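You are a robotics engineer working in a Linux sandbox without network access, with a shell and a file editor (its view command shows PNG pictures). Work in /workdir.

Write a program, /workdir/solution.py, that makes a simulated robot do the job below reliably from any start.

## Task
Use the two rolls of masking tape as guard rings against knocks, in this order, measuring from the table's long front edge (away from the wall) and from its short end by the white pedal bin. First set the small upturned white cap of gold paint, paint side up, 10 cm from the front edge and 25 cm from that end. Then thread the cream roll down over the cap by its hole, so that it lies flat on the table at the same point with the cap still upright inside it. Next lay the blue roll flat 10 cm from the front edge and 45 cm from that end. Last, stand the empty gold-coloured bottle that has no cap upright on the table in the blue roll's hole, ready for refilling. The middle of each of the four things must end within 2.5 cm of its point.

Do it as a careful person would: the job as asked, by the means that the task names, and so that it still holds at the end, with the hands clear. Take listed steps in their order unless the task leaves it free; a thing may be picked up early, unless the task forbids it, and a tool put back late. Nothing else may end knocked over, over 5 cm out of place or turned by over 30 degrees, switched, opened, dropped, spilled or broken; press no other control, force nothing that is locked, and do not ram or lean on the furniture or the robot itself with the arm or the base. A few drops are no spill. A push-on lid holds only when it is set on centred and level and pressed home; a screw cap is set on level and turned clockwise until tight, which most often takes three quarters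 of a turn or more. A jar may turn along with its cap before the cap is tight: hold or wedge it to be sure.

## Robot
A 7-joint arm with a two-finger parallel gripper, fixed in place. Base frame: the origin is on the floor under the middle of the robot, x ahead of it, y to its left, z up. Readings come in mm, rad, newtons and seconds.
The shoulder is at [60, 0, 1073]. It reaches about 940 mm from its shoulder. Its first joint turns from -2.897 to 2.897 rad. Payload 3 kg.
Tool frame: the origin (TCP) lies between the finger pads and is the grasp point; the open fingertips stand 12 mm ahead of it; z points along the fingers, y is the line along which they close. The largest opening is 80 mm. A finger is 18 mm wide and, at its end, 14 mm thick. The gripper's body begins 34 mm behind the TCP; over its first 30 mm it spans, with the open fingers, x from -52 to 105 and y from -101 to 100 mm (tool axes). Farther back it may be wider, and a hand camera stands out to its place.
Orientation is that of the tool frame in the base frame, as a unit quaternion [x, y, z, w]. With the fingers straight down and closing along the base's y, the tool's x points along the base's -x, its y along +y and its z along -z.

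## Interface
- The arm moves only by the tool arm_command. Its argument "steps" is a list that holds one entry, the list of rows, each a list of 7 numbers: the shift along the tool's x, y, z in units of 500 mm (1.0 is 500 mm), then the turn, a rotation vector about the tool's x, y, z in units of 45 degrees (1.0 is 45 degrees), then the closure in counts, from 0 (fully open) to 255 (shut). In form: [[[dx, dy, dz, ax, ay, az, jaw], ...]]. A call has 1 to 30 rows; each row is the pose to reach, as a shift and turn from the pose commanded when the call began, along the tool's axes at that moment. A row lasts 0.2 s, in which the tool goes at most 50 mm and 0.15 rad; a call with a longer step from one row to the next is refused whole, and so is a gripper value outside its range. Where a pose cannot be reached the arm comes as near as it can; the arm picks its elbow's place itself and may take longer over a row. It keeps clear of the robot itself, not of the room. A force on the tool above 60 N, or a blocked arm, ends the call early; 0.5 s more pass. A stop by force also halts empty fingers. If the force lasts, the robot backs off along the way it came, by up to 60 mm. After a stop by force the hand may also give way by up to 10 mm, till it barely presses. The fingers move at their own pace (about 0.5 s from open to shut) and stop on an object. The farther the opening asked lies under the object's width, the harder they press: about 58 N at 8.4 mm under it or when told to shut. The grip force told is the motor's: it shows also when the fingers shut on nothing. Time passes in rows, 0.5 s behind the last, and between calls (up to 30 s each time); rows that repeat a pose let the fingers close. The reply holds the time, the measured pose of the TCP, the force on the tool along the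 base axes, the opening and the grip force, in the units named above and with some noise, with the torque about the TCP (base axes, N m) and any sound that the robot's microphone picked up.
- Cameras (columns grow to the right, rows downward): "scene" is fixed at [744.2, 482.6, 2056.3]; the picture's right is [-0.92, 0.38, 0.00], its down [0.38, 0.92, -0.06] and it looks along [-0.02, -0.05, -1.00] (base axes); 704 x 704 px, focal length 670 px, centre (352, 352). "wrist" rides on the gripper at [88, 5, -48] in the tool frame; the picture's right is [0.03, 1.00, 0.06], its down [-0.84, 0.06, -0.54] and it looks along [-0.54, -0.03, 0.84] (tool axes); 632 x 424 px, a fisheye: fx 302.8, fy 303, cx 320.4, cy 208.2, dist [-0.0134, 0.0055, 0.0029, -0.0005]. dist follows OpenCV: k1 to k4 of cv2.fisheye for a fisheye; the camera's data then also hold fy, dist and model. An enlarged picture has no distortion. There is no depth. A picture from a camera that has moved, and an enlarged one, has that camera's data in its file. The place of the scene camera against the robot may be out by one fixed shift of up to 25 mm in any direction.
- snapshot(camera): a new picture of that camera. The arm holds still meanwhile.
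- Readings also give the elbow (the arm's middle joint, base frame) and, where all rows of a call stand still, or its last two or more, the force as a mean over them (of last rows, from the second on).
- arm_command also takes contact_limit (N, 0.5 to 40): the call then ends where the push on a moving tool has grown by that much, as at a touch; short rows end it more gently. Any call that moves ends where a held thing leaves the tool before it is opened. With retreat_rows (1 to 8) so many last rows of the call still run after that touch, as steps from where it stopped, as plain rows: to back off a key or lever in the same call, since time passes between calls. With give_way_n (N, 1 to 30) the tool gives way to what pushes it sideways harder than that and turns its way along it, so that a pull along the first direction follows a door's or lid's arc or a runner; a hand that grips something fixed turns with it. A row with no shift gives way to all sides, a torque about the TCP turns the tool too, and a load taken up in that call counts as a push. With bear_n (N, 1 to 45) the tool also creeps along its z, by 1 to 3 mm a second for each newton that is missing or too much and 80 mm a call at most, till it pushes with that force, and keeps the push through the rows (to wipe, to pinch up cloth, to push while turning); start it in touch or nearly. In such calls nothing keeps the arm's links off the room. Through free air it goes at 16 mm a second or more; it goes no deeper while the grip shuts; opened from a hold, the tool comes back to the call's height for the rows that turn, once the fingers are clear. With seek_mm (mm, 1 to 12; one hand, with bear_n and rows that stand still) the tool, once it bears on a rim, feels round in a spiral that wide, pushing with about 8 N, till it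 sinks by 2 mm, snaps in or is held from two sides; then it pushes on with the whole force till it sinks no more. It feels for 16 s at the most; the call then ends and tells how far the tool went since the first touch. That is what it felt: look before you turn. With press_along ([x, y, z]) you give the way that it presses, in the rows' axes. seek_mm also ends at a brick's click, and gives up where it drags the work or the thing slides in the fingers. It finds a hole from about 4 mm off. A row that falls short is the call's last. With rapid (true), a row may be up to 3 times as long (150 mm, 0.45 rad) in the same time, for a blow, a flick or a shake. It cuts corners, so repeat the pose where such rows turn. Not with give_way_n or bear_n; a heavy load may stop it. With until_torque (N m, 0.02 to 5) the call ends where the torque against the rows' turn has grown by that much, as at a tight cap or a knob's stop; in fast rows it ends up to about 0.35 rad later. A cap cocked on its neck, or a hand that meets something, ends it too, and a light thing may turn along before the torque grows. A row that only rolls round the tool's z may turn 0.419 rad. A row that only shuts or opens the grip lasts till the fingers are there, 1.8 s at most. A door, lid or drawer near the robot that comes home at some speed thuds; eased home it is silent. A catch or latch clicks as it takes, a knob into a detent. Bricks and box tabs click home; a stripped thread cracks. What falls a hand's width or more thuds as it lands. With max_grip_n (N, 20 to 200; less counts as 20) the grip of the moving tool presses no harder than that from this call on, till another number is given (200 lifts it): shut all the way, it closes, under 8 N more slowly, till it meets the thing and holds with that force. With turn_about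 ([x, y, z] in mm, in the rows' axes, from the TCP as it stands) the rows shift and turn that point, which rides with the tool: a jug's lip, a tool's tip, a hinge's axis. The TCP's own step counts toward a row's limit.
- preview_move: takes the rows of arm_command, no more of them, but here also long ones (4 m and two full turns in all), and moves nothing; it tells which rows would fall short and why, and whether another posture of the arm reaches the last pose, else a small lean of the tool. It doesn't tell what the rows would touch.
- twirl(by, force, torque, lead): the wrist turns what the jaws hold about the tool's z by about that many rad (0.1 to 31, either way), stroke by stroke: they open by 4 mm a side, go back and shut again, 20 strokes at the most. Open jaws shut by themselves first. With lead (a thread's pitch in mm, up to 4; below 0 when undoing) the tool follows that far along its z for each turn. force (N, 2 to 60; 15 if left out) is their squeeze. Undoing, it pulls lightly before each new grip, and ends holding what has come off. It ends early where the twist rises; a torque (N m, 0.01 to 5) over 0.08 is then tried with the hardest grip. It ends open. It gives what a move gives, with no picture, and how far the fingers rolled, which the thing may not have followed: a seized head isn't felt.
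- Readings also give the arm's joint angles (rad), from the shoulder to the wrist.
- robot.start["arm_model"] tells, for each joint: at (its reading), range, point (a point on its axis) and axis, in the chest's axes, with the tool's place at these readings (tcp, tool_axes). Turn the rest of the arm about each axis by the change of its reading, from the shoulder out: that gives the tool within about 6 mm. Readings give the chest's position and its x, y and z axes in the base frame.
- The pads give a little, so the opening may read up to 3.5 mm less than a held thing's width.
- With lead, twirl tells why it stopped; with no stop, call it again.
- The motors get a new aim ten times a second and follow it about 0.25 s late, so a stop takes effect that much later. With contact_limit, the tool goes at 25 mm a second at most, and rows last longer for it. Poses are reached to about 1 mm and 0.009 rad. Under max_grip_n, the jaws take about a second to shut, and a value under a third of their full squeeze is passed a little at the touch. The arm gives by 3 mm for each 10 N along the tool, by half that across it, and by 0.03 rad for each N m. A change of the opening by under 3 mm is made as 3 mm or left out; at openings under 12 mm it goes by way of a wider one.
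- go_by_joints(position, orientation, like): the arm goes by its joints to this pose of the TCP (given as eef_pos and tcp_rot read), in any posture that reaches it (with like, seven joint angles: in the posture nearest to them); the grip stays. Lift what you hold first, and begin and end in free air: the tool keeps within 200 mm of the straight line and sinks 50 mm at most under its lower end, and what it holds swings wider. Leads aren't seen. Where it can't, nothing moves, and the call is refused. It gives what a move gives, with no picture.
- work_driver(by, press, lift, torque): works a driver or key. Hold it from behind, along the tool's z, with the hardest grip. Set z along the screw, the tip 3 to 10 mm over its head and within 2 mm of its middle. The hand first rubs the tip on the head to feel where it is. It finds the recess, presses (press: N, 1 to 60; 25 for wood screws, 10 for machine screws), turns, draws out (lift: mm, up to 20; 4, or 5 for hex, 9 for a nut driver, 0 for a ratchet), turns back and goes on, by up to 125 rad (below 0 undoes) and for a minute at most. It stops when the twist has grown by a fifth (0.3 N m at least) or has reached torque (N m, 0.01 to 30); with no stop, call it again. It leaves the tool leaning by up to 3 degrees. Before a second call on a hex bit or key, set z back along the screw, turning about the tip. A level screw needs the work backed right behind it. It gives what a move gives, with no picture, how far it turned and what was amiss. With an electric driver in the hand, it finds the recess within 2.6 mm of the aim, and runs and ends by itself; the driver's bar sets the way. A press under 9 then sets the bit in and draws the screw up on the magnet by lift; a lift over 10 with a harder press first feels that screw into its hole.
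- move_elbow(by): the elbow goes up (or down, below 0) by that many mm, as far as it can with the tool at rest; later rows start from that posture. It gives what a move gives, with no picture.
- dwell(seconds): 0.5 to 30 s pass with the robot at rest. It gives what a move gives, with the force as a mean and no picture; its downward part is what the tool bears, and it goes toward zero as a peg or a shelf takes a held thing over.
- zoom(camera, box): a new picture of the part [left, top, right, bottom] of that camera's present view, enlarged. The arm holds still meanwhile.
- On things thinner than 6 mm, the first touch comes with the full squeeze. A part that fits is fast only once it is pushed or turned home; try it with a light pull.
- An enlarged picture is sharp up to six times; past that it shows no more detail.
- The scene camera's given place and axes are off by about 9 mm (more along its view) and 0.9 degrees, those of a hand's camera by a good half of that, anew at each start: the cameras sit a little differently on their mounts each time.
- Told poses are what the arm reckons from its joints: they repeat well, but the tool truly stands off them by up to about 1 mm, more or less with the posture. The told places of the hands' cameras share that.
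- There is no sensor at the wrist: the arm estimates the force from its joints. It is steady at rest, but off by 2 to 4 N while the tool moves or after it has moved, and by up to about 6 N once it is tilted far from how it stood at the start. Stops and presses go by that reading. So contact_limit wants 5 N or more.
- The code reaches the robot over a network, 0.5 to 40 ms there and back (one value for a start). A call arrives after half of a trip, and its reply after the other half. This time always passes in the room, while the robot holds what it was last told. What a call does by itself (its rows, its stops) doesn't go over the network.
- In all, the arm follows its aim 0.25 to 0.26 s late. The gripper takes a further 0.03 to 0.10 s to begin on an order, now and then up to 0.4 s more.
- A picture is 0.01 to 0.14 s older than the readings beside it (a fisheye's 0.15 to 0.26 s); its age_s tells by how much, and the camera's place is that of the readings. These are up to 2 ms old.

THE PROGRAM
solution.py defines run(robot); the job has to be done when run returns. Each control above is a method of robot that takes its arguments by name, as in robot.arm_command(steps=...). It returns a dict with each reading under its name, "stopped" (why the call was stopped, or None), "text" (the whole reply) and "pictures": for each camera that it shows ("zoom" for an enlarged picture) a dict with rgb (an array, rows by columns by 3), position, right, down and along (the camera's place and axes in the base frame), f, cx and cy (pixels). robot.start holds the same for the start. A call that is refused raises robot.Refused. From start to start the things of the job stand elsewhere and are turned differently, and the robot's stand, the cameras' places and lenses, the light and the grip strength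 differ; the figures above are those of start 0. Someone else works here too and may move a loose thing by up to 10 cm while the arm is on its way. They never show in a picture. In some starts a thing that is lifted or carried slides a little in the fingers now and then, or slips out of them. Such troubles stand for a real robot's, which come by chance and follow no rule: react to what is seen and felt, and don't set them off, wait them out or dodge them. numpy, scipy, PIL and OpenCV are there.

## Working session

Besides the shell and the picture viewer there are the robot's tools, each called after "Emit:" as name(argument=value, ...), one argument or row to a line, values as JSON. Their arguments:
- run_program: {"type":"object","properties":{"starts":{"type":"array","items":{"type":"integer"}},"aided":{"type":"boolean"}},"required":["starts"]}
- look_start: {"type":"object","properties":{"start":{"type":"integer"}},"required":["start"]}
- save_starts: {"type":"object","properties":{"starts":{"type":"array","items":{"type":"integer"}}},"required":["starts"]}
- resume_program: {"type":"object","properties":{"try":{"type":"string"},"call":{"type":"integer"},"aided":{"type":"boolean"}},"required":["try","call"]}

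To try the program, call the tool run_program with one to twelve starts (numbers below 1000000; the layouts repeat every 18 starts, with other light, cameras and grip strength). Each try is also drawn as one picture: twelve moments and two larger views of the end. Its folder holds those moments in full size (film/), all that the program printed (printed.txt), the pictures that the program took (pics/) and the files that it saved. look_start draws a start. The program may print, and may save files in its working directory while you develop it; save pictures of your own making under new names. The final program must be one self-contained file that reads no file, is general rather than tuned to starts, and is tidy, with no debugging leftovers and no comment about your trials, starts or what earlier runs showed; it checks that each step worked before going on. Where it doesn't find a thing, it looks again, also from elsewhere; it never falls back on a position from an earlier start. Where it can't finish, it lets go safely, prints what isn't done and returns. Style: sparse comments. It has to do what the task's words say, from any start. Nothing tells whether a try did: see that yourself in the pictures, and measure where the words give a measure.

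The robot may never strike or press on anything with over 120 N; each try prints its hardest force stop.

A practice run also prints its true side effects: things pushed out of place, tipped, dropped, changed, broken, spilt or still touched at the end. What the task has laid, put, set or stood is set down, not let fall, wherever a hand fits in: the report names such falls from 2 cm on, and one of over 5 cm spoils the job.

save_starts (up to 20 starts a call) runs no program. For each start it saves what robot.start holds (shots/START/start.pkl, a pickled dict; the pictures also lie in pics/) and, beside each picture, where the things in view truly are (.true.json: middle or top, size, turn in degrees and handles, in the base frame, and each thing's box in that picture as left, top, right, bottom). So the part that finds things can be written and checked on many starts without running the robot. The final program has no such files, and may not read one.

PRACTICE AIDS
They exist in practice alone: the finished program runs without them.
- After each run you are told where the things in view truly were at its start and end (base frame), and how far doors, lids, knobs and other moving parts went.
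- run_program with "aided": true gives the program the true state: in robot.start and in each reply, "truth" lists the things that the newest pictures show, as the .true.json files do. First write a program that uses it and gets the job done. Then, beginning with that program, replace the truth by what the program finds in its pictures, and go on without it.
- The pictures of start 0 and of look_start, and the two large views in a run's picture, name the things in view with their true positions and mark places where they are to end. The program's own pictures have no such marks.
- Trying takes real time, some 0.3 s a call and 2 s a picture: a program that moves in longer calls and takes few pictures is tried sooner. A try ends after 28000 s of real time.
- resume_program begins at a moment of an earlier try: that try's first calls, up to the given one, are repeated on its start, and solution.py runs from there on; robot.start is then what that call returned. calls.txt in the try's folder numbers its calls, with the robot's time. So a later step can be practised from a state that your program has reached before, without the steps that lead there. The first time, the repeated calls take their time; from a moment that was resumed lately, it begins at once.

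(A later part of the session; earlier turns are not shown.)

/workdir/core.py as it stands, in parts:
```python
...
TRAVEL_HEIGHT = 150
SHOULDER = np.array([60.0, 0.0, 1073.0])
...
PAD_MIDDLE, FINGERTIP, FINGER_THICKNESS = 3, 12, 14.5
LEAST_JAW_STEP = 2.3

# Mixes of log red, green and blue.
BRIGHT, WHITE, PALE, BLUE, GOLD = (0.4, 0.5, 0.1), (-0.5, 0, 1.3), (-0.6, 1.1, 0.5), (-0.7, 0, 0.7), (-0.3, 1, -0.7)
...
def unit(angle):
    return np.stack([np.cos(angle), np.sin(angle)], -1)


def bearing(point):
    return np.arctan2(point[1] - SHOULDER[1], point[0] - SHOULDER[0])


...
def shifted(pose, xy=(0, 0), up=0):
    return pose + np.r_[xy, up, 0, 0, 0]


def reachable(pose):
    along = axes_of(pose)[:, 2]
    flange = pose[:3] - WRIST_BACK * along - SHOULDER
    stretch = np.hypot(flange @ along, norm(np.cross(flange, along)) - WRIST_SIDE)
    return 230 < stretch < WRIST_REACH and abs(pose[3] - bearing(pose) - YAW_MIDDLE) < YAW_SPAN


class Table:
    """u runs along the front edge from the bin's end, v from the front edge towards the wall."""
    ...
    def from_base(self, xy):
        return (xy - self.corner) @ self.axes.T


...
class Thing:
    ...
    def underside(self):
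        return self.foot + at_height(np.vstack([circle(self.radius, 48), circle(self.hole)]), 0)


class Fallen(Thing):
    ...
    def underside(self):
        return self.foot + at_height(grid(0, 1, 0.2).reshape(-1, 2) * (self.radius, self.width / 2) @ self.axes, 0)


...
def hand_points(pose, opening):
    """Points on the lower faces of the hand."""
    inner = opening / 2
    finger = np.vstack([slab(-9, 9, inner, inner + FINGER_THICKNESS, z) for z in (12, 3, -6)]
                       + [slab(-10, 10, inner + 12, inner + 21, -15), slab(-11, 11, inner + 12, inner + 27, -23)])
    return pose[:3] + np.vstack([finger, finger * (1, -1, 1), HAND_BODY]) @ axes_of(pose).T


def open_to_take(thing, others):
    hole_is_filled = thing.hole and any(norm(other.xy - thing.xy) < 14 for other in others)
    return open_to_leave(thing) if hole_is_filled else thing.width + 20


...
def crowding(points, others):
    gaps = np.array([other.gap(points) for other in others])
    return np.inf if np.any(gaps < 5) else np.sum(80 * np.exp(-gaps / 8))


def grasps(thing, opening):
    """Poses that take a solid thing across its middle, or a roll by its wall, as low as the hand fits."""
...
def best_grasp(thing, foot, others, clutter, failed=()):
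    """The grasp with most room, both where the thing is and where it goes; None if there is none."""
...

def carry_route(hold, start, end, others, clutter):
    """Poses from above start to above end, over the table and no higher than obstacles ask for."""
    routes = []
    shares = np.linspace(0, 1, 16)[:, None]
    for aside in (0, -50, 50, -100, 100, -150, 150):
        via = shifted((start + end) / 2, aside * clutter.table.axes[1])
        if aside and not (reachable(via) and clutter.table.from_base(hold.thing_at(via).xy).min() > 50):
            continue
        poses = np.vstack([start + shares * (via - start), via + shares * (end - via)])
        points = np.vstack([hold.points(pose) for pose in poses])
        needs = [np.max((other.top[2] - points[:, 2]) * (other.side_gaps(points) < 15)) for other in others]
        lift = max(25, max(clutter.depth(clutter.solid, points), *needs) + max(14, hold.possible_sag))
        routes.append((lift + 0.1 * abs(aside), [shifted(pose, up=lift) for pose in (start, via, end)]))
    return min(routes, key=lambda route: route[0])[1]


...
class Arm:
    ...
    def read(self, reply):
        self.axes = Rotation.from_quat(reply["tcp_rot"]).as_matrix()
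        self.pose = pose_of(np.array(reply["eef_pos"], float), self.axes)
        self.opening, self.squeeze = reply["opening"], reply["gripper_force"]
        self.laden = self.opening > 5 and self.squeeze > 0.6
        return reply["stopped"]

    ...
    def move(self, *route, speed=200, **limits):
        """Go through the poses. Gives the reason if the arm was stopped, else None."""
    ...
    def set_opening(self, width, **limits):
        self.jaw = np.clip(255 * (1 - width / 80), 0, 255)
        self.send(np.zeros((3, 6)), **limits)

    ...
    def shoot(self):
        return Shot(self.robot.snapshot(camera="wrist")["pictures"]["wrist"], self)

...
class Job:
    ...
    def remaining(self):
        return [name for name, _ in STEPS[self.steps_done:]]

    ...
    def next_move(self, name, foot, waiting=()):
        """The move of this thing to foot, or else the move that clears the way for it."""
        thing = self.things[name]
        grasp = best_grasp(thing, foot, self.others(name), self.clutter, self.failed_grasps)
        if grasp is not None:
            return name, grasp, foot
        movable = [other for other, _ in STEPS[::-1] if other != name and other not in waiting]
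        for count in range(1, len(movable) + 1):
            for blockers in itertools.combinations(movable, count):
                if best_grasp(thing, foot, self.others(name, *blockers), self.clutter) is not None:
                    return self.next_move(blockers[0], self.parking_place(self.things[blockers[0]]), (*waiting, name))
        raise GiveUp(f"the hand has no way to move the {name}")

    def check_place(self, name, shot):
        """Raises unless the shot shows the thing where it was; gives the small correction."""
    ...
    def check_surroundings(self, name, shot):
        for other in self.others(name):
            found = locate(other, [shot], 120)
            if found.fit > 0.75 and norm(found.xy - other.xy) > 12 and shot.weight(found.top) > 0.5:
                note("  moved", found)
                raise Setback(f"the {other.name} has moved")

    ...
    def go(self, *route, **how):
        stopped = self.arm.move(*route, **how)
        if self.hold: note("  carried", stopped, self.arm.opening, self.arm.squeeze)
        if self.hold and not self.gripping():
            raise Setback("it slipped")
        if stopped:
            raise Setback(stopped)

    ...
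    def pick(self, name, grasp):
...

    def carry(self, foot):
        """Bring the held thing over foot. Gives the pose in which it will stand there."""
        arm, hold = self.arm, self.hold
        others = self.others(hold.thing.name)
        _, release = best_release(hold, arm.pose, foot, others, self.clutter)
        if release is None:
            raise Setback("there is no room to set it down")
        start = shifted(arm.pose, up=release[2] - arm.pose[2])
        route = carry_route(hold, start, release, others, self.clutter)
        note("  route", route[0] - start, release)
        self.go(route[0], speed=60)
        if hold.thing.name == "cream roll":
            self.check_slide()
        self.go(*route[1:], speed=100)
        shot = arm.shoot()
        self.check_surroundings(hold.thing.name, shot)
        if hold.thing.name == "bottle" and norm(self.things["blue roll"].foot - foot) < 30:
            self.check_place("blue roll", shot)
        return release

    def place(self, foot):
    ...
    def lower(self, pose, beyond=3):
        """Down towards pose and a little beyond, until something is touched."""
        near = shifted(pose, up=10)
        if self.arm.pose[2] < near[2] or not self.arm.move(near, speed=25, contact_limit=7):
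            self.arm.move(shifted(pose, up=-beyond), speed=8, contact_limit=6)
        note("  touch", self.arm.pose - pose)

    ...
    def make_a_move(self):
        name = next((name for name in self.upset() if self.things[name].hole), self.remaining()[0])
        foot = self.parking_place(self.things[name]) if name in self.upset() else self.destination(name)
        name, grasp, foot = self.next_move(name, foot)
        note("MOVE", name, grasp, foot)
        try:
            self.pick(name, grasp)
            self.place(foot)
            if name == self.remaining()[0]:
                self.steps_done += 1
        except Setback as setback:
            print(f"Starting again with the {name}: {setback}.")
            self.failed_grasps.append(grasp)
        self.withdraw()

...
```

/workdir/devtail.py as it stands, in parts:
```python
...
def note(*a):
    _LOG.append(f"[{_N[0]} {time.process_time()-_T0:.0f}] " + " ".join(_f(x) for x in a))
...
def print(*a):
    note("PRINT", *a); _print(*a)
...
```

Emit:
run_program(
  starts=[100,101,102,103,104,105,106,107,108,109,110,111],
  aided=false,
)

```text
start 100: the program ran to its end; ended at 209 s after 117 calls; force stops 0; side effects: none; picture: runs/028_start100/film.png
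truly, at the start (base frame, mm): upturned cap of gold paint middle [448.0, 471.0, 779.0], turned -141.0 degrees; bare front strip top [760.0, 451.0, 769.0], turned 6.0 degrees; masking tape middle [56.0, 448.0, 782.0], turned 35.0 degrees; masking tape middle [598.0, 500.0, 782.0], turned 52.0 degrees; empty uncapped paint bottle middle [601.0, 355.0, 817.0], turned -125.0 degrees; turntable plate middle [359.0, 645.0, 812.0], turned to -0.0 degrees (shut 0.0, open 360.0); turntable stand middle [359.0, 645.0, 786.0], turned -51.0 degrees; wooden stir stick middle [142.0, 518.0, 770.0], turned -18.0 degrees; white mixing cup middle [532.0, 645.0, 786.0], turned 66.0 degrees
truly, at the end (base frame, mm): upturned cap of gold paint middle [236.0, 370.0, 779.0], turned -141.0 degrees; bare front strip top [760.0, 451.0, 769.0], turned 6.0 degrees; masking tape middle [244.0, 373.0, 782.0], turned 38.0 degrees; masking tape middle [435.0, 392.0, 782.0], turned 51.0 degrees; empty uncapped paint bottle middle [436.0, 390.0, 817.0], turned -124.0 degrees; turntable plate middle [359.0, 645.0, 812.0], turned to -0.0 degrees (shut 0.0, open 360.0); turntable stand middle [359.0, 645.0, 786.0], turned -51.0 degrees; white mixing cup middle [532.0, 645.0, 786.0], turned 66.0 degrees; wooden stir stick middle [142.0, 518.0, 770.0], turned -18.0 degrees; stubby yellow brush middle [140.0, 603.0, 776.0], turned -19.0 degrees; gold paint bottle cap middle [490.0, 800.0, 861.0], turned -31.0 degrees; rinse jar middle [372.0, 793.0, 814.0], turned -14.0 degrees; gold paint bottle middle [490.0, 800.0, 817.0], turned -31.0 degrees; black timer case middle [686.0, 715.0, 816.0], turned -33.0 degrees
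truly, parts that move: turntable plate turns from 0 (shut) to 360 (open) degrees: -0 at the start, -0 to -0 on the way, -0 at the end
Done: the cap stands in the cream roll and the bottle in the blue roll, each at its point.

start 101: the program ran to its end; ended at 211 s after 117 calls; force stops 0; side effects: none; picture: runs/028_start101/film.png
truly, at the start (base frame, mm): upturned cap of gold paint middle [547.0, 417.0, 776.0], turned -179.0 degrees; bare front strip top [815.0, 421.0, 766.0], turned 2.0 degrees; masking tape middle [189.0, 489.0, 778.0], turned -63.0 degrees; masking tape middle [716.0, 422.0, 778.0], turned 159.0 degrees; empty uncapped paint bottle middle [618.0, 530.0, 814.0], turned 71.0 degrees; turntable plate middle [444.0, 647.0, 809.0], turned to 0.0 degrees (shut 0.0, open 360.0); turntable stand middle [444.0, 647.0, 783.0], turned 5.0 degrees
truly, at the end (base frame, mm): upturned cap of gold paint middle [285.0, 377.0, 776.0], turned -134.0 degrees; bare front strip top [815.0, 421.0, 766.0], turned 2.0 degrees; masking tape middle [286.0, 368.0, 778.0], turned -64.0 degrees; masking tape middle [485.0, 383.0, 778.0], turned 143.0 degrees; empty uncapped paint bottle middle [483.0, 382.0, 814.0], turned 71.0 degrees; turntable plate middle [444.0, 647.0, 809.0], turned to 0.0 degrees (shut 0.0, open 360.0); turntable stand middle [444.0, 647.0, 783.0], turned 5.0 degrees; white mixing cup middle [570.0, 709.0, 783.0], turned 43.0 degrees; stubby yellow brush middle [162.0, 601.0, 773.0], turned 3.0 degrees; wooden stir stick middle [145.0, 575.0, 767.0], turned 13.0 degrees; gold paint bottle middle [561.0, 786.0, 814.0], turned -12.0 degrees
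truly, parts that move: turntable plate turns from 0 (shut) to 360 (open) degrees: 0 at the start, 0 to 0 on the way, 0 at the end
Done: the cap stands in the cream roll and the bottle in the blue roll, each at its point.

start 102: the program ran to its end; ended at 219 s after 121 calls; force stops 0; side effects: none; picture: runs/028_start102/film.png
truly, at the start (base frame, mm): upturned cap of gold paint middle [567.0, 349.0, 776.0], turned 137.0 degrees; bare front strip top [857.0, 412.0, 767.0], turned -2.0 degrees; masking tape middle [173.0, 491.0, 779.0], turned 12.0 degrees; masking tape middle [708.0, 376.0, 779.0], turned 98.0 degrees; empty uncapped paint bottle middle [411.0, 369.0, 815.0], turned -107.0 degrees
truly, at the end (base frame, mm): upturned cap of gold paint middle [326.0, 403.0, 776.0], turned 107.0 degrees; bare front strip top [857.0, 412.0, 767.0], turned -2.0 degrees; masking tape middle [318.0, 398.0, 779.0], turned -77.0 degrees; masking tape middle [526.0, 397.0, 779.0], turned 141.0 degrees; empty uncapped paint bottle middle [525.0, 397.0, 815.0], turned -107.0 degrees; turntable plate middle [496.0, 665.0, 810.0], turned to 0.0 degrees (shut 0.0, open 360.0); turntable stand middle [496.0, 665.0, 784.0], turned -1.0 degrees; wooden stir stick middle [283.0, 576.0, 768.0], turned 61.0 degrees; white mixing cup middle [614.0, 701.0, 783.0], turned 45.0 degrees; stubby yellow brush middle [232.0, 617.0, 773.0], turned 27.0 degrees; gold paint bottle cap middle [613.0, 789.0, 859.0], turned 26.0 degrees; fine black brush middle [275.0, 702.0, 770.0], turned -3.0 degrees; gold paint bottle middle [613.0, 789.0, 815.0], turned 26.0 degrees
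truly, parts that move: turntable plate turns from 0 (shut) to 360 (open) degrees: 0 at the start, 0 to 0 on the way, 0 at the end
Done: the cap stands in the cream roll and the bottle in the blue roll, each at its point.

start 103: the program ran to its end; ended at 264 s after 154 calls; force stops 0; side effects: none; picture: runs/028_start103/film.png
truly, at the start (base frame, mm): upturned cap of gold paint middle [359.0, 472.0, 769.0], turned -43.0 degrees; bare front strip top [782.0, 520.0, 759.0], turned 5.0 degrees; masking tape middle [247.0, 552.0, 772.0], turned 31.0 degrees; masking tape middle [788.0, 516.0, 772.0], turned 168.0 degrees; empty uncapped paint bottle middle [349.0, 581.0, 807.0], turned 52.0 degrees; wooden stir stick middle [87.0, 609.0, 760.0], turned -1.0 degrees; turntable plate middle [382.0, 743.0, 802.0], turned to -0.0 degrees (shut 0.0, open 360.0); stubby yellow brush middle [132.0, 687.0, 766.0], turned 10.0 degrees; white mixing cup middle [502.0, 690.0, 776.0], turned 61.0 degrees; turntable stand middle [382.0, 743.0, 777.0], turned 47.0 degrees
truly, at the end (base frame, mm): upturned cap of gold paint middle [255.0, 454.0, 769.0], turned -42.0 degrees; bare front strip top [782.0, 520.0, 759.0], turned 5.0 degrees; masking tape middle [250.0, 448.0, 772.0], turned 30.0 degrees; masking tape middle [458.0, 472.0, 772.0], turned -160.0 degrees; empty uncapped paint bottle middle [458.0, 472.0, 807.0], turned 52.0 degrees; white mixing cup middle [502.0, 690.0, 776.0], turned 61.0 degrees; turntable plate middle [382.0, 743.0, 802.0], turned to -0.0 degrees (shut 0.0, open 360.0); turntable stand middle [382.0, 743.0, 777.0], turned 47.0 degrees; gold paint bottle cap middle [498.0, 868.0, 852.0], turned 1.0 degrees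; stubby yellow brush middle [132.0, 687.0, 766.0], turned 10.0 degrees; blue mixing cup middle [333.0, 843.0, 776.0], turned 28.0 degrees; gold paint bottle middle [498.0, 868.0, 808.0], turned 1.0 degrees; wooden stir stick middle [87.0, 609.0, 760.0], turned -1.0 degrees
truly, parts that move: turntable plate turns from 0 (shut) to 360 (open) degrees: -0 at the start, -0 to -0 on the way, -0 at the end
Starting again with the blue roll: it slipped.
Starting again with the blue roll: it slipped.
Done: the cap stands in the cream roll and the bottle in the blue roll, each at its point.

start 104: the program ran to its end; ended at 236 s after 133 calls; force stops 0; side effects: none; picture: runs/028_start104/film.png
truly, at the start (base frame, mm): upturned cap of gold paint middle [598.0, 344.0, 774.0], turned -1.0 degrees; bare front strip top [874.0, 342.0, 765.0], turned -2.0 degrees; masking tape middle [244.0, 453.0, 777.0], turned -64.0 degrees; masking tape middle [797.0, 364.0, 777.0], turned -80.0 degrees; empty uncapped paint bottle middle [383.0, 473.0, 813.0], turned -176.0 degrees
truly, at the end (base frame, mm): upturned cap of gold paint middle [341.0, 332.0, 774.0], turned -47.0 degrees; bare front strip top [874.0, 342.0, 765.0], turned -2.0 degrees; masking tape middle [338.0, 325.0, 777.0], turned -92.0 degrees; masking tape middle [542.0, 328.0, 777.0], turned -76.0 degrees; empty uncapped paint bottle middle [543.0, 329.0, 813.0], turned -176.0 degrees; white mixing cup middle [606.0, 535.0, 782.0], turned 55.0 degrees; turntable plate middle [518.0, 608.0, 808.0], turned to 0.0 degrees (shut 0.0, open 360.0); turntable stand middle [518.0, 608.0, 782.0], turned 9.0 degrees; wooden stir stick middle [279.0, 551.0, 766.0], turned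 -6.0 degrees; gold paint bottle cap middle [638.0, 721.0, 857.0], turned 44.0 degrees; rinse jar middle [543.0, 732.0, 810.0], turned -38.0 degrees; gold paint bottle middle [638.0, 721.0, 813.0], turned 44.0 degrees; stubby yellow brush middle [231.0, 594.0, 771.0], turned -9.0 degrees
truly, parts that move: turntable plate turns from 0 (shut) to 360 (open) degrees: 0 at the start, 0 to 0 on the way, 0 at the end
Starting again with the blue roll: the blue roll is not where it was.
Done: the cap stands in the cream roll and the bottle in the blue roll, each at its point.

start 105: the program ran to its end; ended at 220 s after 125 calls; force stops 0; side effects: none; picture: runs/028_start105/film.png
truly, at the start (base frame, mm): upturned cap of gold paint middle [621.0, 353.0, 770.0], turned -149.0 degrees; bare front strip top [901.0, 352.0, 761.0], turned -5.0 degrees; masking tape middle [222.0, 489.0, 773.0], turned -42.0 degrees; masking tape middle [768.0, 393.0, 773.0], turned 73.0 degrees; empty uncapped paint bottle middle [446.0, 509.0, 809.0], turned 63.0 degrees
truly, at the end (base frame, mm): upturned cap of gold paint middle [371.0, 370.0, 770.0], turned -134.0 degrees; bare front strip top [901.0, 352.0, 761.0], turned -5.0 degrees; masking tape middle [368.0, 363.0, 773.0], turned -42.0 degrees; masking tape middle [570.0, 353.0, 773.0], turned 73.0 degrees; empty uncapped paint bottle middle [571.0, 353.0, 809.0], turned 63.0 degrees; turntable plate middle [557.0, 633.0, 804.0], turned to 0.0 degrees (shut 0.0, open 360.0); turntable stand middle [557.0, 633.0, 778.0], turned -20.0 degrees; white mixing cup middle [714.0, 647.0, 777.0], turned -46.0 degrees; wooden stir stick middle [324.0, 598.0, 762.0], turned 33.0 degrees;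 gold paint bottle cap middle [677.0, 748.0, 853.0], turned 15.0 degrees; fine black brush middle [314.0, 671.0, 764.0], turned -12.0 degrees; gold paint bottle middle [677.0, 748.0, 809.0], turned 15.0 degrees; rinse jar middle [559.0, 768.0, 806.0], turned 39.0 degrees; stubby yellow brush middle [245.0, 606.0, 767.0], turned 23.0 degrees
truly, parts that move: turntable plate turns from 0 (shut) to 360 (open) degrees: 0 at the start, 0 to 0 on the way, 0 at the end
Done: the cap stands in the cream roll and the bottle in the blue roll, each at its point.

start 106: the program ran to its end; ended at 219 s after 125 calls; force stops 0; side effects: none; picture: runs/028_start106/film.png
truly, at the start (base frame, mm): upturned cap of gold paint middle [547.0, 591.0, 763.0], turned -91.0 degrees; bare front strip top [824.0, 504.0, 754.0], turned 6.0 degrees; masking tape middle [135.0, 517.0, 765.0], turned -171.0 degrees; masking tape middle [525.0, 483.0, 765.0], turned -137.0 degrees; empty uncapped paint bottle middle [685.0, 593.0, 801.0], turned 79.0 degrees; stubby yellow brush middle [238.0, 645.0, 760.0], turned -21.0 degrees; turntable plate middle [420.0, 703.0, 796.0], turned to 0.0 degrees (shut 0.0, open 360.0); wooden stir stick middle [147.0, 608.0, 754.0], turned -2.0 degrees; turntable stand middle [420.0, 703.0, 771.0], turned -6.0 degrees; fine black brush middle [183.0, 708.0, 756.0], turned 1.0 degrees; blue mixing cup middle [333.0, 797.0, 770.0], turned -54.0 degrees
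truly, at the end (base frame, mm): upturned cap of gold paint middle [300.0, 421.0, 763.0], turned -91.0 degrees; bare front strip top [824.0, 504.0, 754.0], turned 6.0 degrees; masking tape middle [296.0, 415.0, 765.0], turned -171.0 degrees; masking tape middle [500.0, 444.0, 765.0], turned -139.0 degrees; empty uncapped paint bottle middle [501.0, 446.0, 801.0], turned 80.0 degrees; turntable plate middle [420.0, 703.0, 796.0], turned to 0.0 degrees (shut 0.0, open 360.0); white mixing cup middle [607.0, 675.0, 770.0], turned 43.0 degrees; turntable stand middle [420.0, 703.0, 771.0], turned -6.0 degrees; stubby yellow brush middle [238.0, 645.0, 760.0], turned -21.0 degrees; gold paint bottle cap middle [544.0, 857.0, 846.0], turned 4.0 degrees; blue mixing cup middle [333.0, 797.0, 770.0], turned -54.0 degrees; wooden stir stick middle [147.0, 608.0, 754.0], turned -2.0 degrees; fine black brush middle [183.0, 708.0, 756.0], turned 1.0 degrees; gold paint bottle middle [544.0, 857.0, 802.0], turned 4.0 degrees
truly, parts that move: turntable plate turns from 0 (shut) to 360 (open) degrees: 0 at the start, 0 to 0 on the way, 0 at the end
Done: the cap stands in the cream roll and the bottle in the blue roll, each at its point.

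start 107: the program ran to its end; ended at 181 s after 98 calls; force stops 0; side effects: none; picture: runs/028_start107/film.png
truly, at the start (base frame, mm): upturned cap of gold paint middle [392.0, 516.0, 779.0], turned -130.0 degrees; bare front strip top [814.0, 393.0, 770.0], turned -1.0 degrees; masking tape middle [264.0, 479.0, 782.0], turned 39.0 degrees; masking tape middle [787.0, 399.0, 782.0], turned -169.0 degrees; empty uncapped paint bottle middle [460.0, 531.0, 818.0], turned -150.0 degrees; wooden stir stick middle [125.0, 558.0, 771.0], turned -16.0 degrees; stubby yellow brush middle [184.0, 587.0, 776.0], turned -4.0 degrees; fine black brush middle [205.0, 672.0, 773.0], turned -8.0 degrees; wide red brush middle [163.0, 731.0, 775.0], turned -11.0 degrees; turntable plate middle [435.0, 635.0, 812.0], turned to 0.0 degrees (shut 0.0, open 360.0)
truly, at the end (base frame, mm): upturned cap of gold paint middle [284.0, 376.0, 779.0], turned -107.0 degrees; bare front strip top [814.0, 393.0, 770.0], turned -1.0 degrees; masking tape middle [280.0, 370.0, 782.0], turned 41.0 degrees; masking tape middle [885.0, 398.0, 782.0], turned -169.0 degrees; empty uncapped paint bottle middle [460.0, 531.0, 818.0], turned -150.0 degrees; turntable plate middle [435.0, 635.0, 812.0], turned to 0.0 degrees (shut 0.0, open 360.0); turntable stand middle [435.0, 635.0, 787.0], turned -2.0 degrees; white mixing cup middle [556.0, 608.0, 786.0], turned -42.0 degrees; gold paint bottle cap middle [578.0, 765.0, 862.0], turned 4.0 degrees; blue mixing cup middle [368.0, 762.0, 786.0], turned -16.0 degrees; gold paint bottle middle [578.0, 765.0, 818.0], turned 4.0 degrees; stubby yellow brush middle [184.0, 587.0, 776.0], turned -4.0 degrees;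 fine black brush middle [205.0, 672.0, 773.0], turned -8.0 degrees; rinse jar middle [500.0, 858.0, 815.0], turned 28.0 degrees; wooden stir stick middle [125.0, 558.0, 771.0], turned -16.0 degrees; wide red brush middle [163.0, 731.0, 775.0], turned -11.0 degrees
truly, parts that move: turntable plate turns from 0 (shut) to 360 (open) degrees: 0 at the start, 0 to 0 on the way, 0 at the end
Starting again with the blue roll: the blue roll is not where it was.
Stopped: the hand has no way to move the blue roll. Not done: blue roll, bottle.

start 108: the program ran to its end; ended at 206 s after 117 calls; force stops 0; side effects: none; picture: runs/028_start108/film.png
truly, at the start (base frame, mm): upturned cap of gold paint middle [448.0, 531.0, 767.0], turned -178.0 degrees; bare front strip top [855.0, 471.0, 758.0], turned 3.0 degrees; masking tape middle [296.0, 513.0, 771.0], turned 91.0 degrees; masking tape middle [738.0, 466.0, 771.0], turned -120.0 degrees; empty uncapped paint bottle middle [613.0, 551.0, 806.0], turned 102.0 degrees
truly, at the end (base frame, mm): upturned cap of gold paint middle [327.0, 420.0, 767.0], turned -160.0 degrees; bare front strip top [855.0, 471.0, 758.0], turned 3.0 degrees; masking tape middle [323.0, 413.0, 771.0], turned 90.0 degrees; masking tape middle [525.0, 431.0, 771.0], turned -104.0 degrees; empty uncapped paint bottle middle [526.0, 431.0, 806.0], turned 108.0 degrees; turntable plate middle [468.0, 703.0, 801.0], turned to 0.0 degrees (shut 0.0, open 360.0); turntable stand middle [468.0, 703.0, 775.0], turned 5.0 degrees; white mixing cup middle [647.0, 699.0, 774.0], turned -11.0 degrees; wooden stir stick middle [236.0, 601.0, 759.0], turned 17.0 degrees; stubby yellow brush middle [223.0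, 678.0, 764.0], turned -5.0 degrees; gold paint bottle cap middle [597.0, 847.0, 850.0], turned 56.0 degrees; fine black brush middle [233.0, 716.0, 761.0], turned 2.0 degrees; gold paint bottle middle [597.0, 847.0, 806.0], turned 56.0 degrees
truly, parts that move: turntable plate turns from 0 (shut) to 360 (open) degrees: 0 at the start, 0 to 0 on the way, 0 at the end
Done: the cap stands in the cream roll and the bottle in the blue roll, each at its point.

start 109: the program ran to its end; ended at 223 s after 123 calls; force stops 0; side effects: none; picture: runs/028_start109/film.png
truly, at the start (base frame, mm): upturned cap of gold paint middle [356.0, 549.0, 766.0], turned -144.0 degrees; bare front strip top [781.0, 441.0, 756.0], turned 3.0 degrees; masking tape middle [81.0, 472.0, 769.0], turned 78.0 degrees; masking tape middle [477.0, 419.0, 769.0], turned -171.0 degrees; empty uncapped paint bottle middle [689.0, 533.0, 804.0], turned -21.0 degrees; stubby yellow brush middle [168.0, 633.0, 762.0], turned 18.0 degrees; wooden stir stick middle [93.0, 588.0, 757.0], turned -7.0 degrees; turntable plate middle [388.0, 665.0, 799.0], turned to 0.0 degrees (shut 0.0, open 360.0); fine black brush middle [136.0, 686.0, 759.0], turned 2.0 degrees; turntable stand middle [388.0, 665.0, 773.0], turned 0.0 degrees; wide red brush middle [134.0, 731.0, 761.0], turned 6.0 degrees; blue mixing cup middle [355.0, 815.0, 773.0], turned 23.0 degrees; sanding block middle [74.0, 823.0, 771.0], turned 96.0 degrees; white mixing cup middle [580.0, 650.0, 773.0], turned 21.0 degrees; sponge middle [169.0, 870.0, 772.0]; rinse jar middle [446.0, 826.0, 801.0], turned 56.0 degrees
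truly, at the end (base frame, mm): upturned cap of gold paint middle [254.0, 387.0, 765.0], turned -129.0 degrees; bare front strip top [781.0, 441.0, 756.0], turned 3.0 degrees; masking tape middle [262.0, 381.0, 769.0], turned 77.0 degrees; masking tape middle [454.0, 397.0, 769.0], turned -171.0 degrees; empty uncapped paint bottle middle [454.0, 397.0, 804.0], turned -21.0 degrees; turntable plate middle [388.0, 665.0, 799.0], turned to 0.0 degrees (shut 0.0, open 360.0); turntable stand middle [388.0, 665.0, 773.0], turned 0.0 degrees; white mixing cup middle [580.0, 650.0, 773.0], turned 21.0 degrees; stubby yellow brush middle [168.0, 633.0, 762.0], turned 18.0 degrees; gold paint bottle cap middle [521.0, 796.0, 848.0], turned 43.0 degrees; gold paint bottle middle [521.0, 796.0, 804.0], turned 43.0 degrees; wooden stir stick middle [93.0, 588.0, 757.0], turned -7.0 degrees
truly, parts that move: turntable plate turns from 0 (shut) to 360 (open) degrees: 0 at the start, 0 to 0 on the way, 0 at the end
Done: the cap stands in the cream roll and the bottle in the blue roll, each at its point.

start 110: the program ran to its end; ended at 209 s after 117 calls; force stops 0; side effects: none; picture: runs/028_start110/film.png
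truly, at the start (base frame, mm): upturned cap of gold paint middle [488.0, 476.0, 764.0], turned 91.0 degrees; bare front strip top [883.0, 408.0, 755.0], turned 2.0 degrees; masking tape middle [138.0, 451.0, 768.0], turned -82.0 degrees; masking tape middle [674.0, 392.0, 768.0], turned -67.0 degrees; empty uncapped paint bottle middle [601.0, 501.0, 803.0], turned 23.0 degrees
truly, at the end (base frame, mm): upturned cap of gold paint middle [350.0, 367.0, 764.0], turned 90.0 degrees; bare front strip top [883.0, 408.0, 755.0], turned 2.0 degrees; masking tape middle [345.0, 362.0, 768.0], turned -85.0 degrees; masking tape middle [552.0, 372.0, 768.0], turned -66.0 degrees; empty uncapped paint bottle middle [553.0, 372.0, 803.0], turned 23.0 degrees; turntable plate middle [497.0, 632.0, 798.0], turned to -0.0 degrees (shut 0.0, open 360.0); turntable stand middle [497.0, 632.0, 772.0], turned 24.0 degrees; white mixing cup middle [669.0, 613.0, 771.0], turned -43.0 degrees; stubby yellow brush middle [250.0, 590.0, 761.0], turned 21.0 degrees; gold paint bottle cap middle [638.0, 776.0, 847.0], turned 48.0 degrees; fine black brush middle [269.0, 659.0, 758.0], turned -10.0 degrees; gold paint bottle middle [638.0, 776.0, 803.0], turned 48.0 degrees; rinse jar middle [557.0, 788.0, 800.0], turned 0.0 degrees; blue mixing cup middle [446.0, 772.0, 771.0], turned -21.0 degrees; wooden stir stick middle [200.0, 584.0, 756.0], turned -33.0 degrees; black timer case middle [828.0, 677.0, 801.0], turned -37.0 degrees
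truly, parts that move: turntable plate turns from 0 (shut) to 360 (open) degrees: -0 at the start, -0 to -0 on the way, -0 at the end
Done: the cap stands in the cream roll and the bottle in the blue roll, each at its point.

start 111: the program ran to its end; ended at 245 s after 137 calls; force stops 0; side effects: none; picture: runs/028_start111/film.png
truly, at the start (base frame, mm): upturned cap of gold paint middle [544.0, 460.0, 771.0], turned 50.0 degrees; bare front strip top [846.0, 437.0, 761.0], turned 0.0 degrees; masking tape middle [163.0, 528.0, 774.0], turned -44.0 degrees; masking tape middle [757.0, 434.0, 774.0], turned -33.0 degrees; empty uncapped paint bottle middle [384.0, 528.0, 809.0], turned -87.0 degrees; white mixing cup middle [598.0, 618.0, 778.0], turned -7.0 degrees; turntable plate middle [477.0, 681.0, 804.0], turned to 0.0 degrees (shut 0.0, open 360.0); wooden stir stick middle [254.0, 608.0, 762.0], turned -2.0 degrees; turntable stand middle [477.0, 681.0, 778.0], turned -22.0 degrees
truly, at the end (base frame, mm): upturned cap of gold paint middle [315.0, 410.0, 771.0], turned 80.0 degrees; bare front strip top [846.0, 437.0, 761.0], turned 0.0 degrees; masking tape middle [316.0, 402.0, 774.0], turned -46.0 degrees; masking tape middle [516.0, 410.0, 774.0], turned -18.0 degrees; empty uncapped paint bottle middle [516.0, 409.0, 809.0], turned -88.0 degrees; white mixing cup middle [598.0, 618.0, 778.0], turned -7.0 degrees; turntable plate middle [477.0, 681.0, 804.0], turned to 0.0 degrees (shut 0.0, open 360.0); turntable stand middle [477.0, 681.0, 778.0], turned -22.0 degrees; wooden stir stick middle [254.0, 608.0, 762.0], turned -2.0 degrees; gold paint bottle cap middle [590.0, 825.0, 853.0], turned 40.0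 degrees; gold paint bottle middle [590.0, 825.0, 809.0], turned 40.0 degrees; fine black brush middle [227.0, 715.0, 764.0], turned -5.0 degrees; blue mixing cup middle [377.0, 808.0, 778.0], turned 8.0 degrees; black timer case middle [799.0, 708.0, 806.0], turned -39.0 degrees
truly, parts that move: turntable plate turns from 0 (shut) to 360 (open) degrees: 0 at the start, 0 to 0 on the way, 0 at the end
Starting again with the blue roll: the blue roll is not where it was.
Done: the cap stands in the cream roll and the bottle in the blue roll, each at its point.
```

View /workdir/runs/028_start107/film.png

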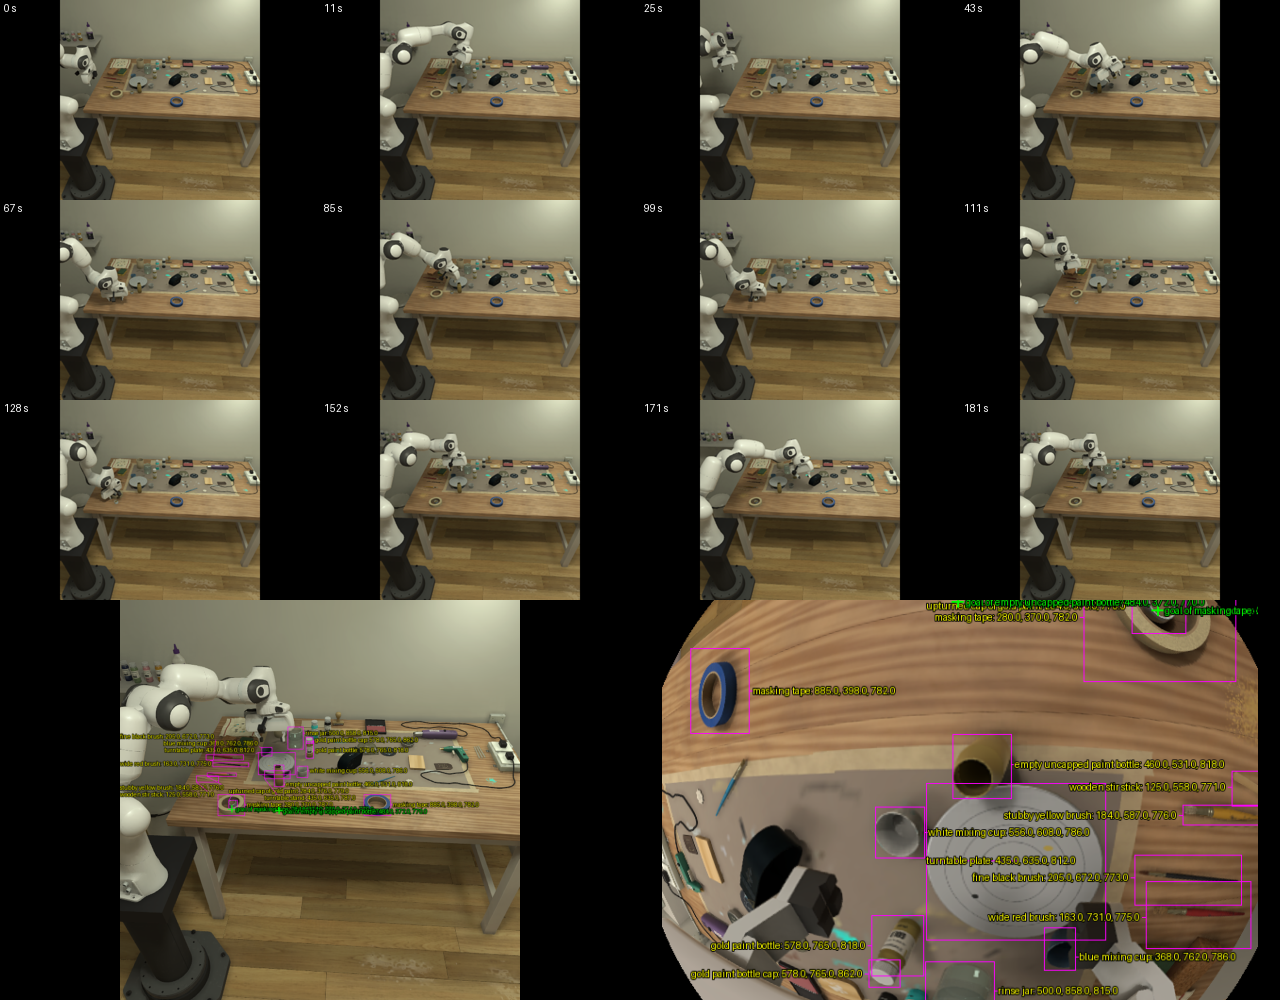

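```bash
cd /workdir && cp solution.py solution_final1.py && ls runs/028_start107 && tail -22 runs/028_start107/calls.txt | cut -c1-200; cat runs/028_start107/printed.txt; cat devtail.py; cat build.sh
```

```text
calls.txt
film
film.png
pics
printed.txt
solution.py
77 149.0 s snapshot
78 151.6 s arm_command
79 151.6 s snapshot
80 156.1 s arm_command
81 157.2 s arm_command
82 157.2 s snapshot
83 159.1 s arm_command
84 161.2 s arm_command
85 161.2 s snapshot
86 163.0 s arm_command
87 164.4 s arm_command
88 167.3 s arm_command
89 167.3 s snapshot
90 168.9 s arm_command
91 168.9 s snapshot
92 170.9 s arm_command
93 171.0 s snapshot
94 176.1 s arm_command
95 176.1 s snapshot
96 178.3 s arm_command
97 178.3 s snapshot
98 181.4 s arm_command
Starting again with the blue roll: the blue roll is not where it was.
Stopped: the hand has no way to move the blue roll. Not done: blue roll, bottle.


# ---- development wrapper
import pickle, time, json, traceback
np.set_printoptions(precision=2, suppress=True, linewidth=200)
_T0 = time.process_time()
_N = [0]
def _f(a):
    if isinstance(a, Thing): return f"{a.name} {a.foot} s={a.scale:.3f} fit={a.fit:.2f}" + (f" FALLEN {np.degrees(a.heading) % 360:.0f}" if isinstance(a, Fallen) else "")
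    if isinstance(a, (float, np.floating)): return f"{a:.2f}"
    return str(a)
_LOG = []
def note(*a):
    _LOG.append(f"[{_N[0]} {time.process_time()-_T0:.0f}] " + " ".join(_f(x) for x in a))
_print = print
def print(*a):
    note("PRINT", *a); _print(*a)
_LAST = {}
def _truth(o):
    for t in o.get("truth") or []:
        if "centre" not in t: continue
        c = np.array(t["centre"]); n = t["name"]
        if n == "masking tape":
            if "cream roll" not in _LAST: n = "cream roll"
            elif "blue roll" not in _LAST: n = "blue roll"
            else:
                both = [x for x in o["truth"] if x["name"] == n]
                held = _J and _J[0].hold and _J[0].hold.thing.name
                if len(both) == 2: n = ("cream roll", "blue roll")[both[1] is t]
                elif held and "roll" in held and "eef_pos" in o and norm(c - o["eef_pos"]) < 90: n = held
                else: n = min(("cream roll", "blue roll"), key=lambda k: norm(_LAST[k][0] - c))
        n = "cap" if "upturned" in n else "bottle" if "empty" in n else n
        old = _LAST.get(n); tilt = t.get("tilt", 0)
        if old is None and n in KINDS or old is not None and (norm(old[0] - c) > 1.8 or abs(old[1] - tilt) > 1):
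            rel = ""
            if "eef_pos" in o: rel = (c - o["eef_pos"]) @ Rotation.from_quat(o["tcp_rot"]).as_matrix()
            note("    TRUE", n, c, "tilt", tilt, "tool", rel, (t["size"], t["foot_top_z"]) if old is None else "")
        _LAST[n] = c, tilt
INJECT = None
_DONE = []
def _inject(r, k, kw):
    j = _J and _J[0]
    if not (INJECT and j and j.hold and k == "arm_command" and not _DONE and j.hold.thing.name == INJECT[0]): return None
    rows = np.array(kw["steps"][0]); arm = j.arm
    if norm((arm.axes @ rows[-1, :3])[:2]) * 500 < 20: return None
    D = np.random.default_rng(int(abs(r.start["eef_pos"][0] * 10) + r.start["pictures"]["wrist"]["rgb"].sum())).uniform(*INJECT[2])
    feet = [arm.pose[:3] + arm.axes @ (row[:3] * 500 + Rotation.from_rotvec(row[3:6] * np.pi / 4).apply(j.hold.foot)) for row in rows]
    near = [i for i, f in enumerate(feet) if norm(f[:2] - j.things[INJECT[1]].xy) < D]
    if not near: return None
    _DONE.append(1); i = near[0]; jaw = rows[0, 6]
    rows = rows[:i + 2]; rows[i:, 6] = 255 * (1 - (arm.opening + 6) / 80)
    note("INJECTED SLIP", D, i)
    r.arm_command(steps=[rows.tolist()])
    return r.arm_command(steps=[[[0, 0, -0.02, 0, 0, 0, float(rows[-1, 6])]] + [[0, 0, -0.02, 0, 0, 0, float(jaw)]] * 2])
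class _Rec:
    def __init__(s, r): s.r = r; s.start = r.start; s.Refused = r.Refused; s.calls = []
    def __getattr__(s, k):
        def f(**kw):
            o = _inject(s.r, k, kw) or getattr(s.r, k)(**kw); _N[0] += 1; s.calls.append((k, kw, o))
            if o.get("stopped"): note("STOP", o["stopped"], o.get("wrist_force"))
            _truth(o)
            for key in o:
                if "sound" in key or "hear" in key: note("SOUND", o[key])
            return o
        return f
_run, _init, _J = run, Job.__init__, []
def _i(s, r): _J.append(s); _init(s, r)
Job.__init__ = _i
KNOCK = None
_survey = Job.survey
def _knock(j):
    _survey(j)
    if KNOCK is None: return
    a = np.random.default_rng(KNOCK + int(j.robot.start["pictures"]["wrist"]["rgb"].sum())).uniform(-1.15 * np.pi, 0.15 * np.pi) + j.table.angle
    b = j.things["bottle"]; p = np.r_[b.xy - 50 * unit(a), j.table.z + 99, bearing(b.xy) + 0.3, 0, 0]
    while not reachable(shifted(p, 60 * unit(bearing(p)))): p[4:] += 0.05 * unit(bearing(p))
    j.arm.move(shifted(p, up=80)); j.arm.set_opening(0); j.arm.move(p, speed=100)
    j.arm.move(shifted(p, 62 * unit(a)), speed=170); j.arm.move(shifted(j.arm.pose, up=80))
    note("KNOCKED", np.degrees(a) % 360); j.withdraw()
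Job.survey = _knock
def run(robot):
    rec = _Rec(robot); _truth(robot.start)
    try:
        _run(rec)
    except Exception:
        note(traceback.format_exc()); raise
    finally:
        j = _J[0]
        if j.table:
            for n, t in j.things.items(): note("END", t, "uv", j.table.from_base(t.xy))
        open("log.txt", "w").write("\n".join(_LOG) + "\n")
        pickle.dump(dict(start=robot.start, calls=rec.calls), open("rec.pkl", "wb"))
#!/bin/bash
cd /workdir; cat core.py devtail.py > solution.py; [ -n "$1" ] && echo "$1" >> solution.py; python -c "import solution"
```

```bash
cd /workdir && python - <<'EOF'
s=open('core.py').read()
def rep(old,new):
    global s
    assert s.count(old)==1,(s.count(old),old)
    s=s.replace(old,new)

rep("""LEAST_JAW_STEP = 2.3
""","""LEAST_JAW_STEP = 2.3
PULL_LENGTH = 70
""")

rep('''def carry_route(hold, start, end, others, clutter):
''','''def needs_pull(thing):
    return thing.hole > 0 and next(grasps(thing, open_to_take(thing, [])), None) is None


def pull_shift(pose):
    return PULL_LENGTH * unit(pose[3])


def best_pull(roll, others, clutter):
    """Where shut fingers draw a far roll nearer: in its hole, or else on its near wall. None if nowhere."""
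    least, best = np.inf, None
    for turn, back in itertools.product(np.radians((0, -10, -20, -30)), np.arange(20, roll.radius - 1, 2)):
        out = bearing(roll.xy) + turn
        pose = np.r_[roll.xy - back * unit(out), roll.top[2] + 7, out + np.pi, np.pi / 4 * unit(out)]
        shift = pull_shift(pose)
        if reachable(pose) and clutter.table.from_base(roll.xy + shift).min() > 30:
            points = np.vstack([hand_points(pose, 0), roll.underside()])
            points = np.vstack([points + np.r_[share * shift, 0] for share in (0, 0.25, 0.5, 0.75, 1)])
            cost = crowding(points, others) + clutter.cost(points) + back
            if cost < least:
                least, best = cost, pose
    note("pull cost", roll.name, least)
    return best


def carry_route(hold, start, end, others, clutter):
''')

rep('''        thing = self.things[name]
        grasp = best_grasp(thing, foot, self.others(name), self.clutter, self.failed_grasps)
        if grasp is not None:
''','''        def plan(*without):
            thing, others = self.things[name], self.others(name, *without)
            if needs_pull(thing):
                return best_pull(thing, others, self.clutter)
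            return best_grasp(thing, foot, others, self.clutter, self.failed_grasps)

        if (grasp := plan()) is not None:
''')
rep('''                if best_grasp(thing, foot, self.others(name, *blockers), self.clutter) is not None:
''','''                if plan(*blockers) is not None:
''')

rep('''    def carry(self, foot):
''','''    def pull(self, name, pose):
        """Slide a roll towards the robot."""
        arm = self.arm
        self.go(shifted(pose, up=self.table.z + TRAVEL_HEIGHT - pose[2]), speed=160)
        shot = arm.shoot()
        pose = shifted(pose, self.check_place(name, shot))
        self.check_surroundings(name, shot)
        arm.set_opening(0, max_grip_n=20)
        self.go(shifted(pose, up=40), speed=100)
        self.lower(pose, 0)
        start = shifted(arm.pose, up=-1.5)
        arm.move(start, shifted(start, pull_shift(pose)), speed=25, contact_limit=30)
        note("  pulled", arm.pose - start)
        arm.move(shifted(arm.pose, up=45), speed=50)

    def carry(self, foot):
''')
rep('''            self.pick(name, grasp)
            self.place(foot)
            if name == self.remaining()[0]:
                self.steps_done += 1
''','''            if needs_pull(self.things[name]):
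                self.pull(name, grasp)
            else:
                self.pick(name, grasp)
                self.place(foot)
                if name == self.remaining()[0]:
                    self.steps_done += 1
''')
open('core.py','w').write(s)
EOF
cat > tp.py <<'EOF'
import numpy as np, time
src=open('core.py').read()+"\ndef note(*a): pass\n"
exec(src)
class C:
    table=Table(np.array([30.,280.]),0,770)
    def cost(s,p): return 0
for z in (752,770):
  for d in range(870,965,8):
    xy=SHOULDER[:2]+d*unit(np.radians(26))
    t=Thing("blue roll",np.r_[xy,z])
    t0=time.time(); n=needs_pull(t); dt=time.time()-t0
    g=list(grasps(t,39))
    p=best_pull(t,[],C())
    bg=best_grasp(t,np.r_[480,380,z],[],C())
    print(z,d,n,round(dt,2),len(g),None if bg is None else (np.degrees([bg[3]-bearing(xy),norm(bg[4:])]).round(),round(bg[2]-z)),None if p is None else (round(norm(p[:2]-xy)),round(np.degrees(p[3]-bearing(xy)))))
EOF
python tp.py
```

```text
752 870 False 0.0 109 (array([90., 12.]), 22) (20, 180)
752 878 False 0.0 72 (array([90., 15.]), 24) (20, 180)
752 886 False 0.0 34 (array([90., 18.]), 25) (20, 180)
752 894 False 0.0 10 (array([90., 21.]), 27) (20, 180)
752 902 True 0.23 0 None (20, 180)
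752 910 True 0.22 0 None (26, 180)
752 918 True 0.22 0 None (34, 180)
752 926 True 0.22 0 None (42, 180)
752 934 True 0.22 0 None (50, 180)
752 942 True 0.22 0 None None
752 950 True 0.22 0 None None
752 958 True 0.23 0 None None
770 870 False 0.0 115 (array([90., 12.]), 22) (20, 180)
770 878 False 0.0 85 (array([90., 15.]), 24) (20, 180)
770 886 False 0.0 49 (array([90., 18.]), 25) (20, 180)
770 894 False 0.0 21 (array([90., 21.]), 27) (20, 180)
770 902 True 0.23 0 None (20, 180)
770 910 True 0.23 0 None (22, 180)
770 918 True 0.22 0 None (30, 180)
770 926 True 0.22 0 None (38, 180)
770 934 True 0.22 0 None (46, 180)
770 942 True 0.22 0 None (54, 180)
770 950 True 0.22 0 None None
770 958 True 0.22 0 None None
```

```bash
cd /workdir && ./build.sh && echo ok
```

```text
ok
```

Emit:
run_program(
  starts=[107],
  aided=true,
)

```text
start 107: the program ran to its end; ended at 238 s after 142 calls; force stops 0; side effects: none; picture: runs/029_start107/film.png
truly, at the start (base frame, mm): upturned cap of gold paint middle [392.0, 516.0, 779.0], turned -130.0 degrees; bare front strip top [814.0, 393.0, 770.0], turned -1.0 degrees; masking tape middle [264.0, 479.0, 782.0], turned 39.0 degrees; masking tape middle [787.0, 399.0, 782.0], turned -169.0 degrees; empty uncapped paint bottle middle [460.0, 531.0, 818.0], turned -150.0 degrees; wooden stir stick middle [125.0, 558.0, 771.0], turned -16.0 degrees; stubby yellow brush middle [184.0, 587.0, 776.0], turned -4.0 degrees; fine black brush middle [205.0, 672.0, 773.0], turned -8.0 degrees; wide red brush middle [163.0, 731.0, 775.0], turned -11.0 degrees; turntable plate middle [435.0, 635.0, 812.0], turned to 0.0 degrees (shut 0.0, open 360.0)
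truly, at the end (base frame, mm): upturned cap of gold paint middle [287.0, 375.0, 779.0], turned -100.0 degrees; bare front strip top [814.0, 393.0, 770.0], turned -1.0 degrees; masking tape middle [279.0, 371.0, 782.0], turned 27.0 degrees; masking tape middle [484.0, 373.0, 782.0], turned -166.0 degrees; empty uncapped paint bottle middle [483.0, 373.0, 818.0], turned -135.0 degrees; turntable plate middle [435.0, 635.0, 812.0], turned to 0.0 degrees (shut 0.0, open 360.0); white mixing cup middle [556.0, 608.0, 786.0], turned -42.0 degrees; turntable stand middle [435.0, 635.0, 787.0], turned -2.0 degrees; stubby yellow brush middle [184.0, 587.0, 776.0], turned -4.0 degrees; gold paint bottle cap middle [578.0, 765.0, 862.0], turned 4.0 degrees; gold paint bottle middle [578.0, 765.0, 818.0], turned 4.0 degrees; fine black brush middle [205.0, 672.0, 773.0], turned -8.0 degrees; blue mixing cup middle [368.0, 762.0, 786.0], turned -16.0 degrees; wooden stir stick middle [125.0, 558.0, 771.0], turned -16.0 degrees
truly, parts that move: turntable plate turns from 0 (shut) to 360 (open) degrees: 0 at the start, 0 to 0 on the way, 0 at the end
Starting again with the bottle: it slipped.
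Done: the cap stands in the cream roll and the bottle in the blue roll, each at its point.
```

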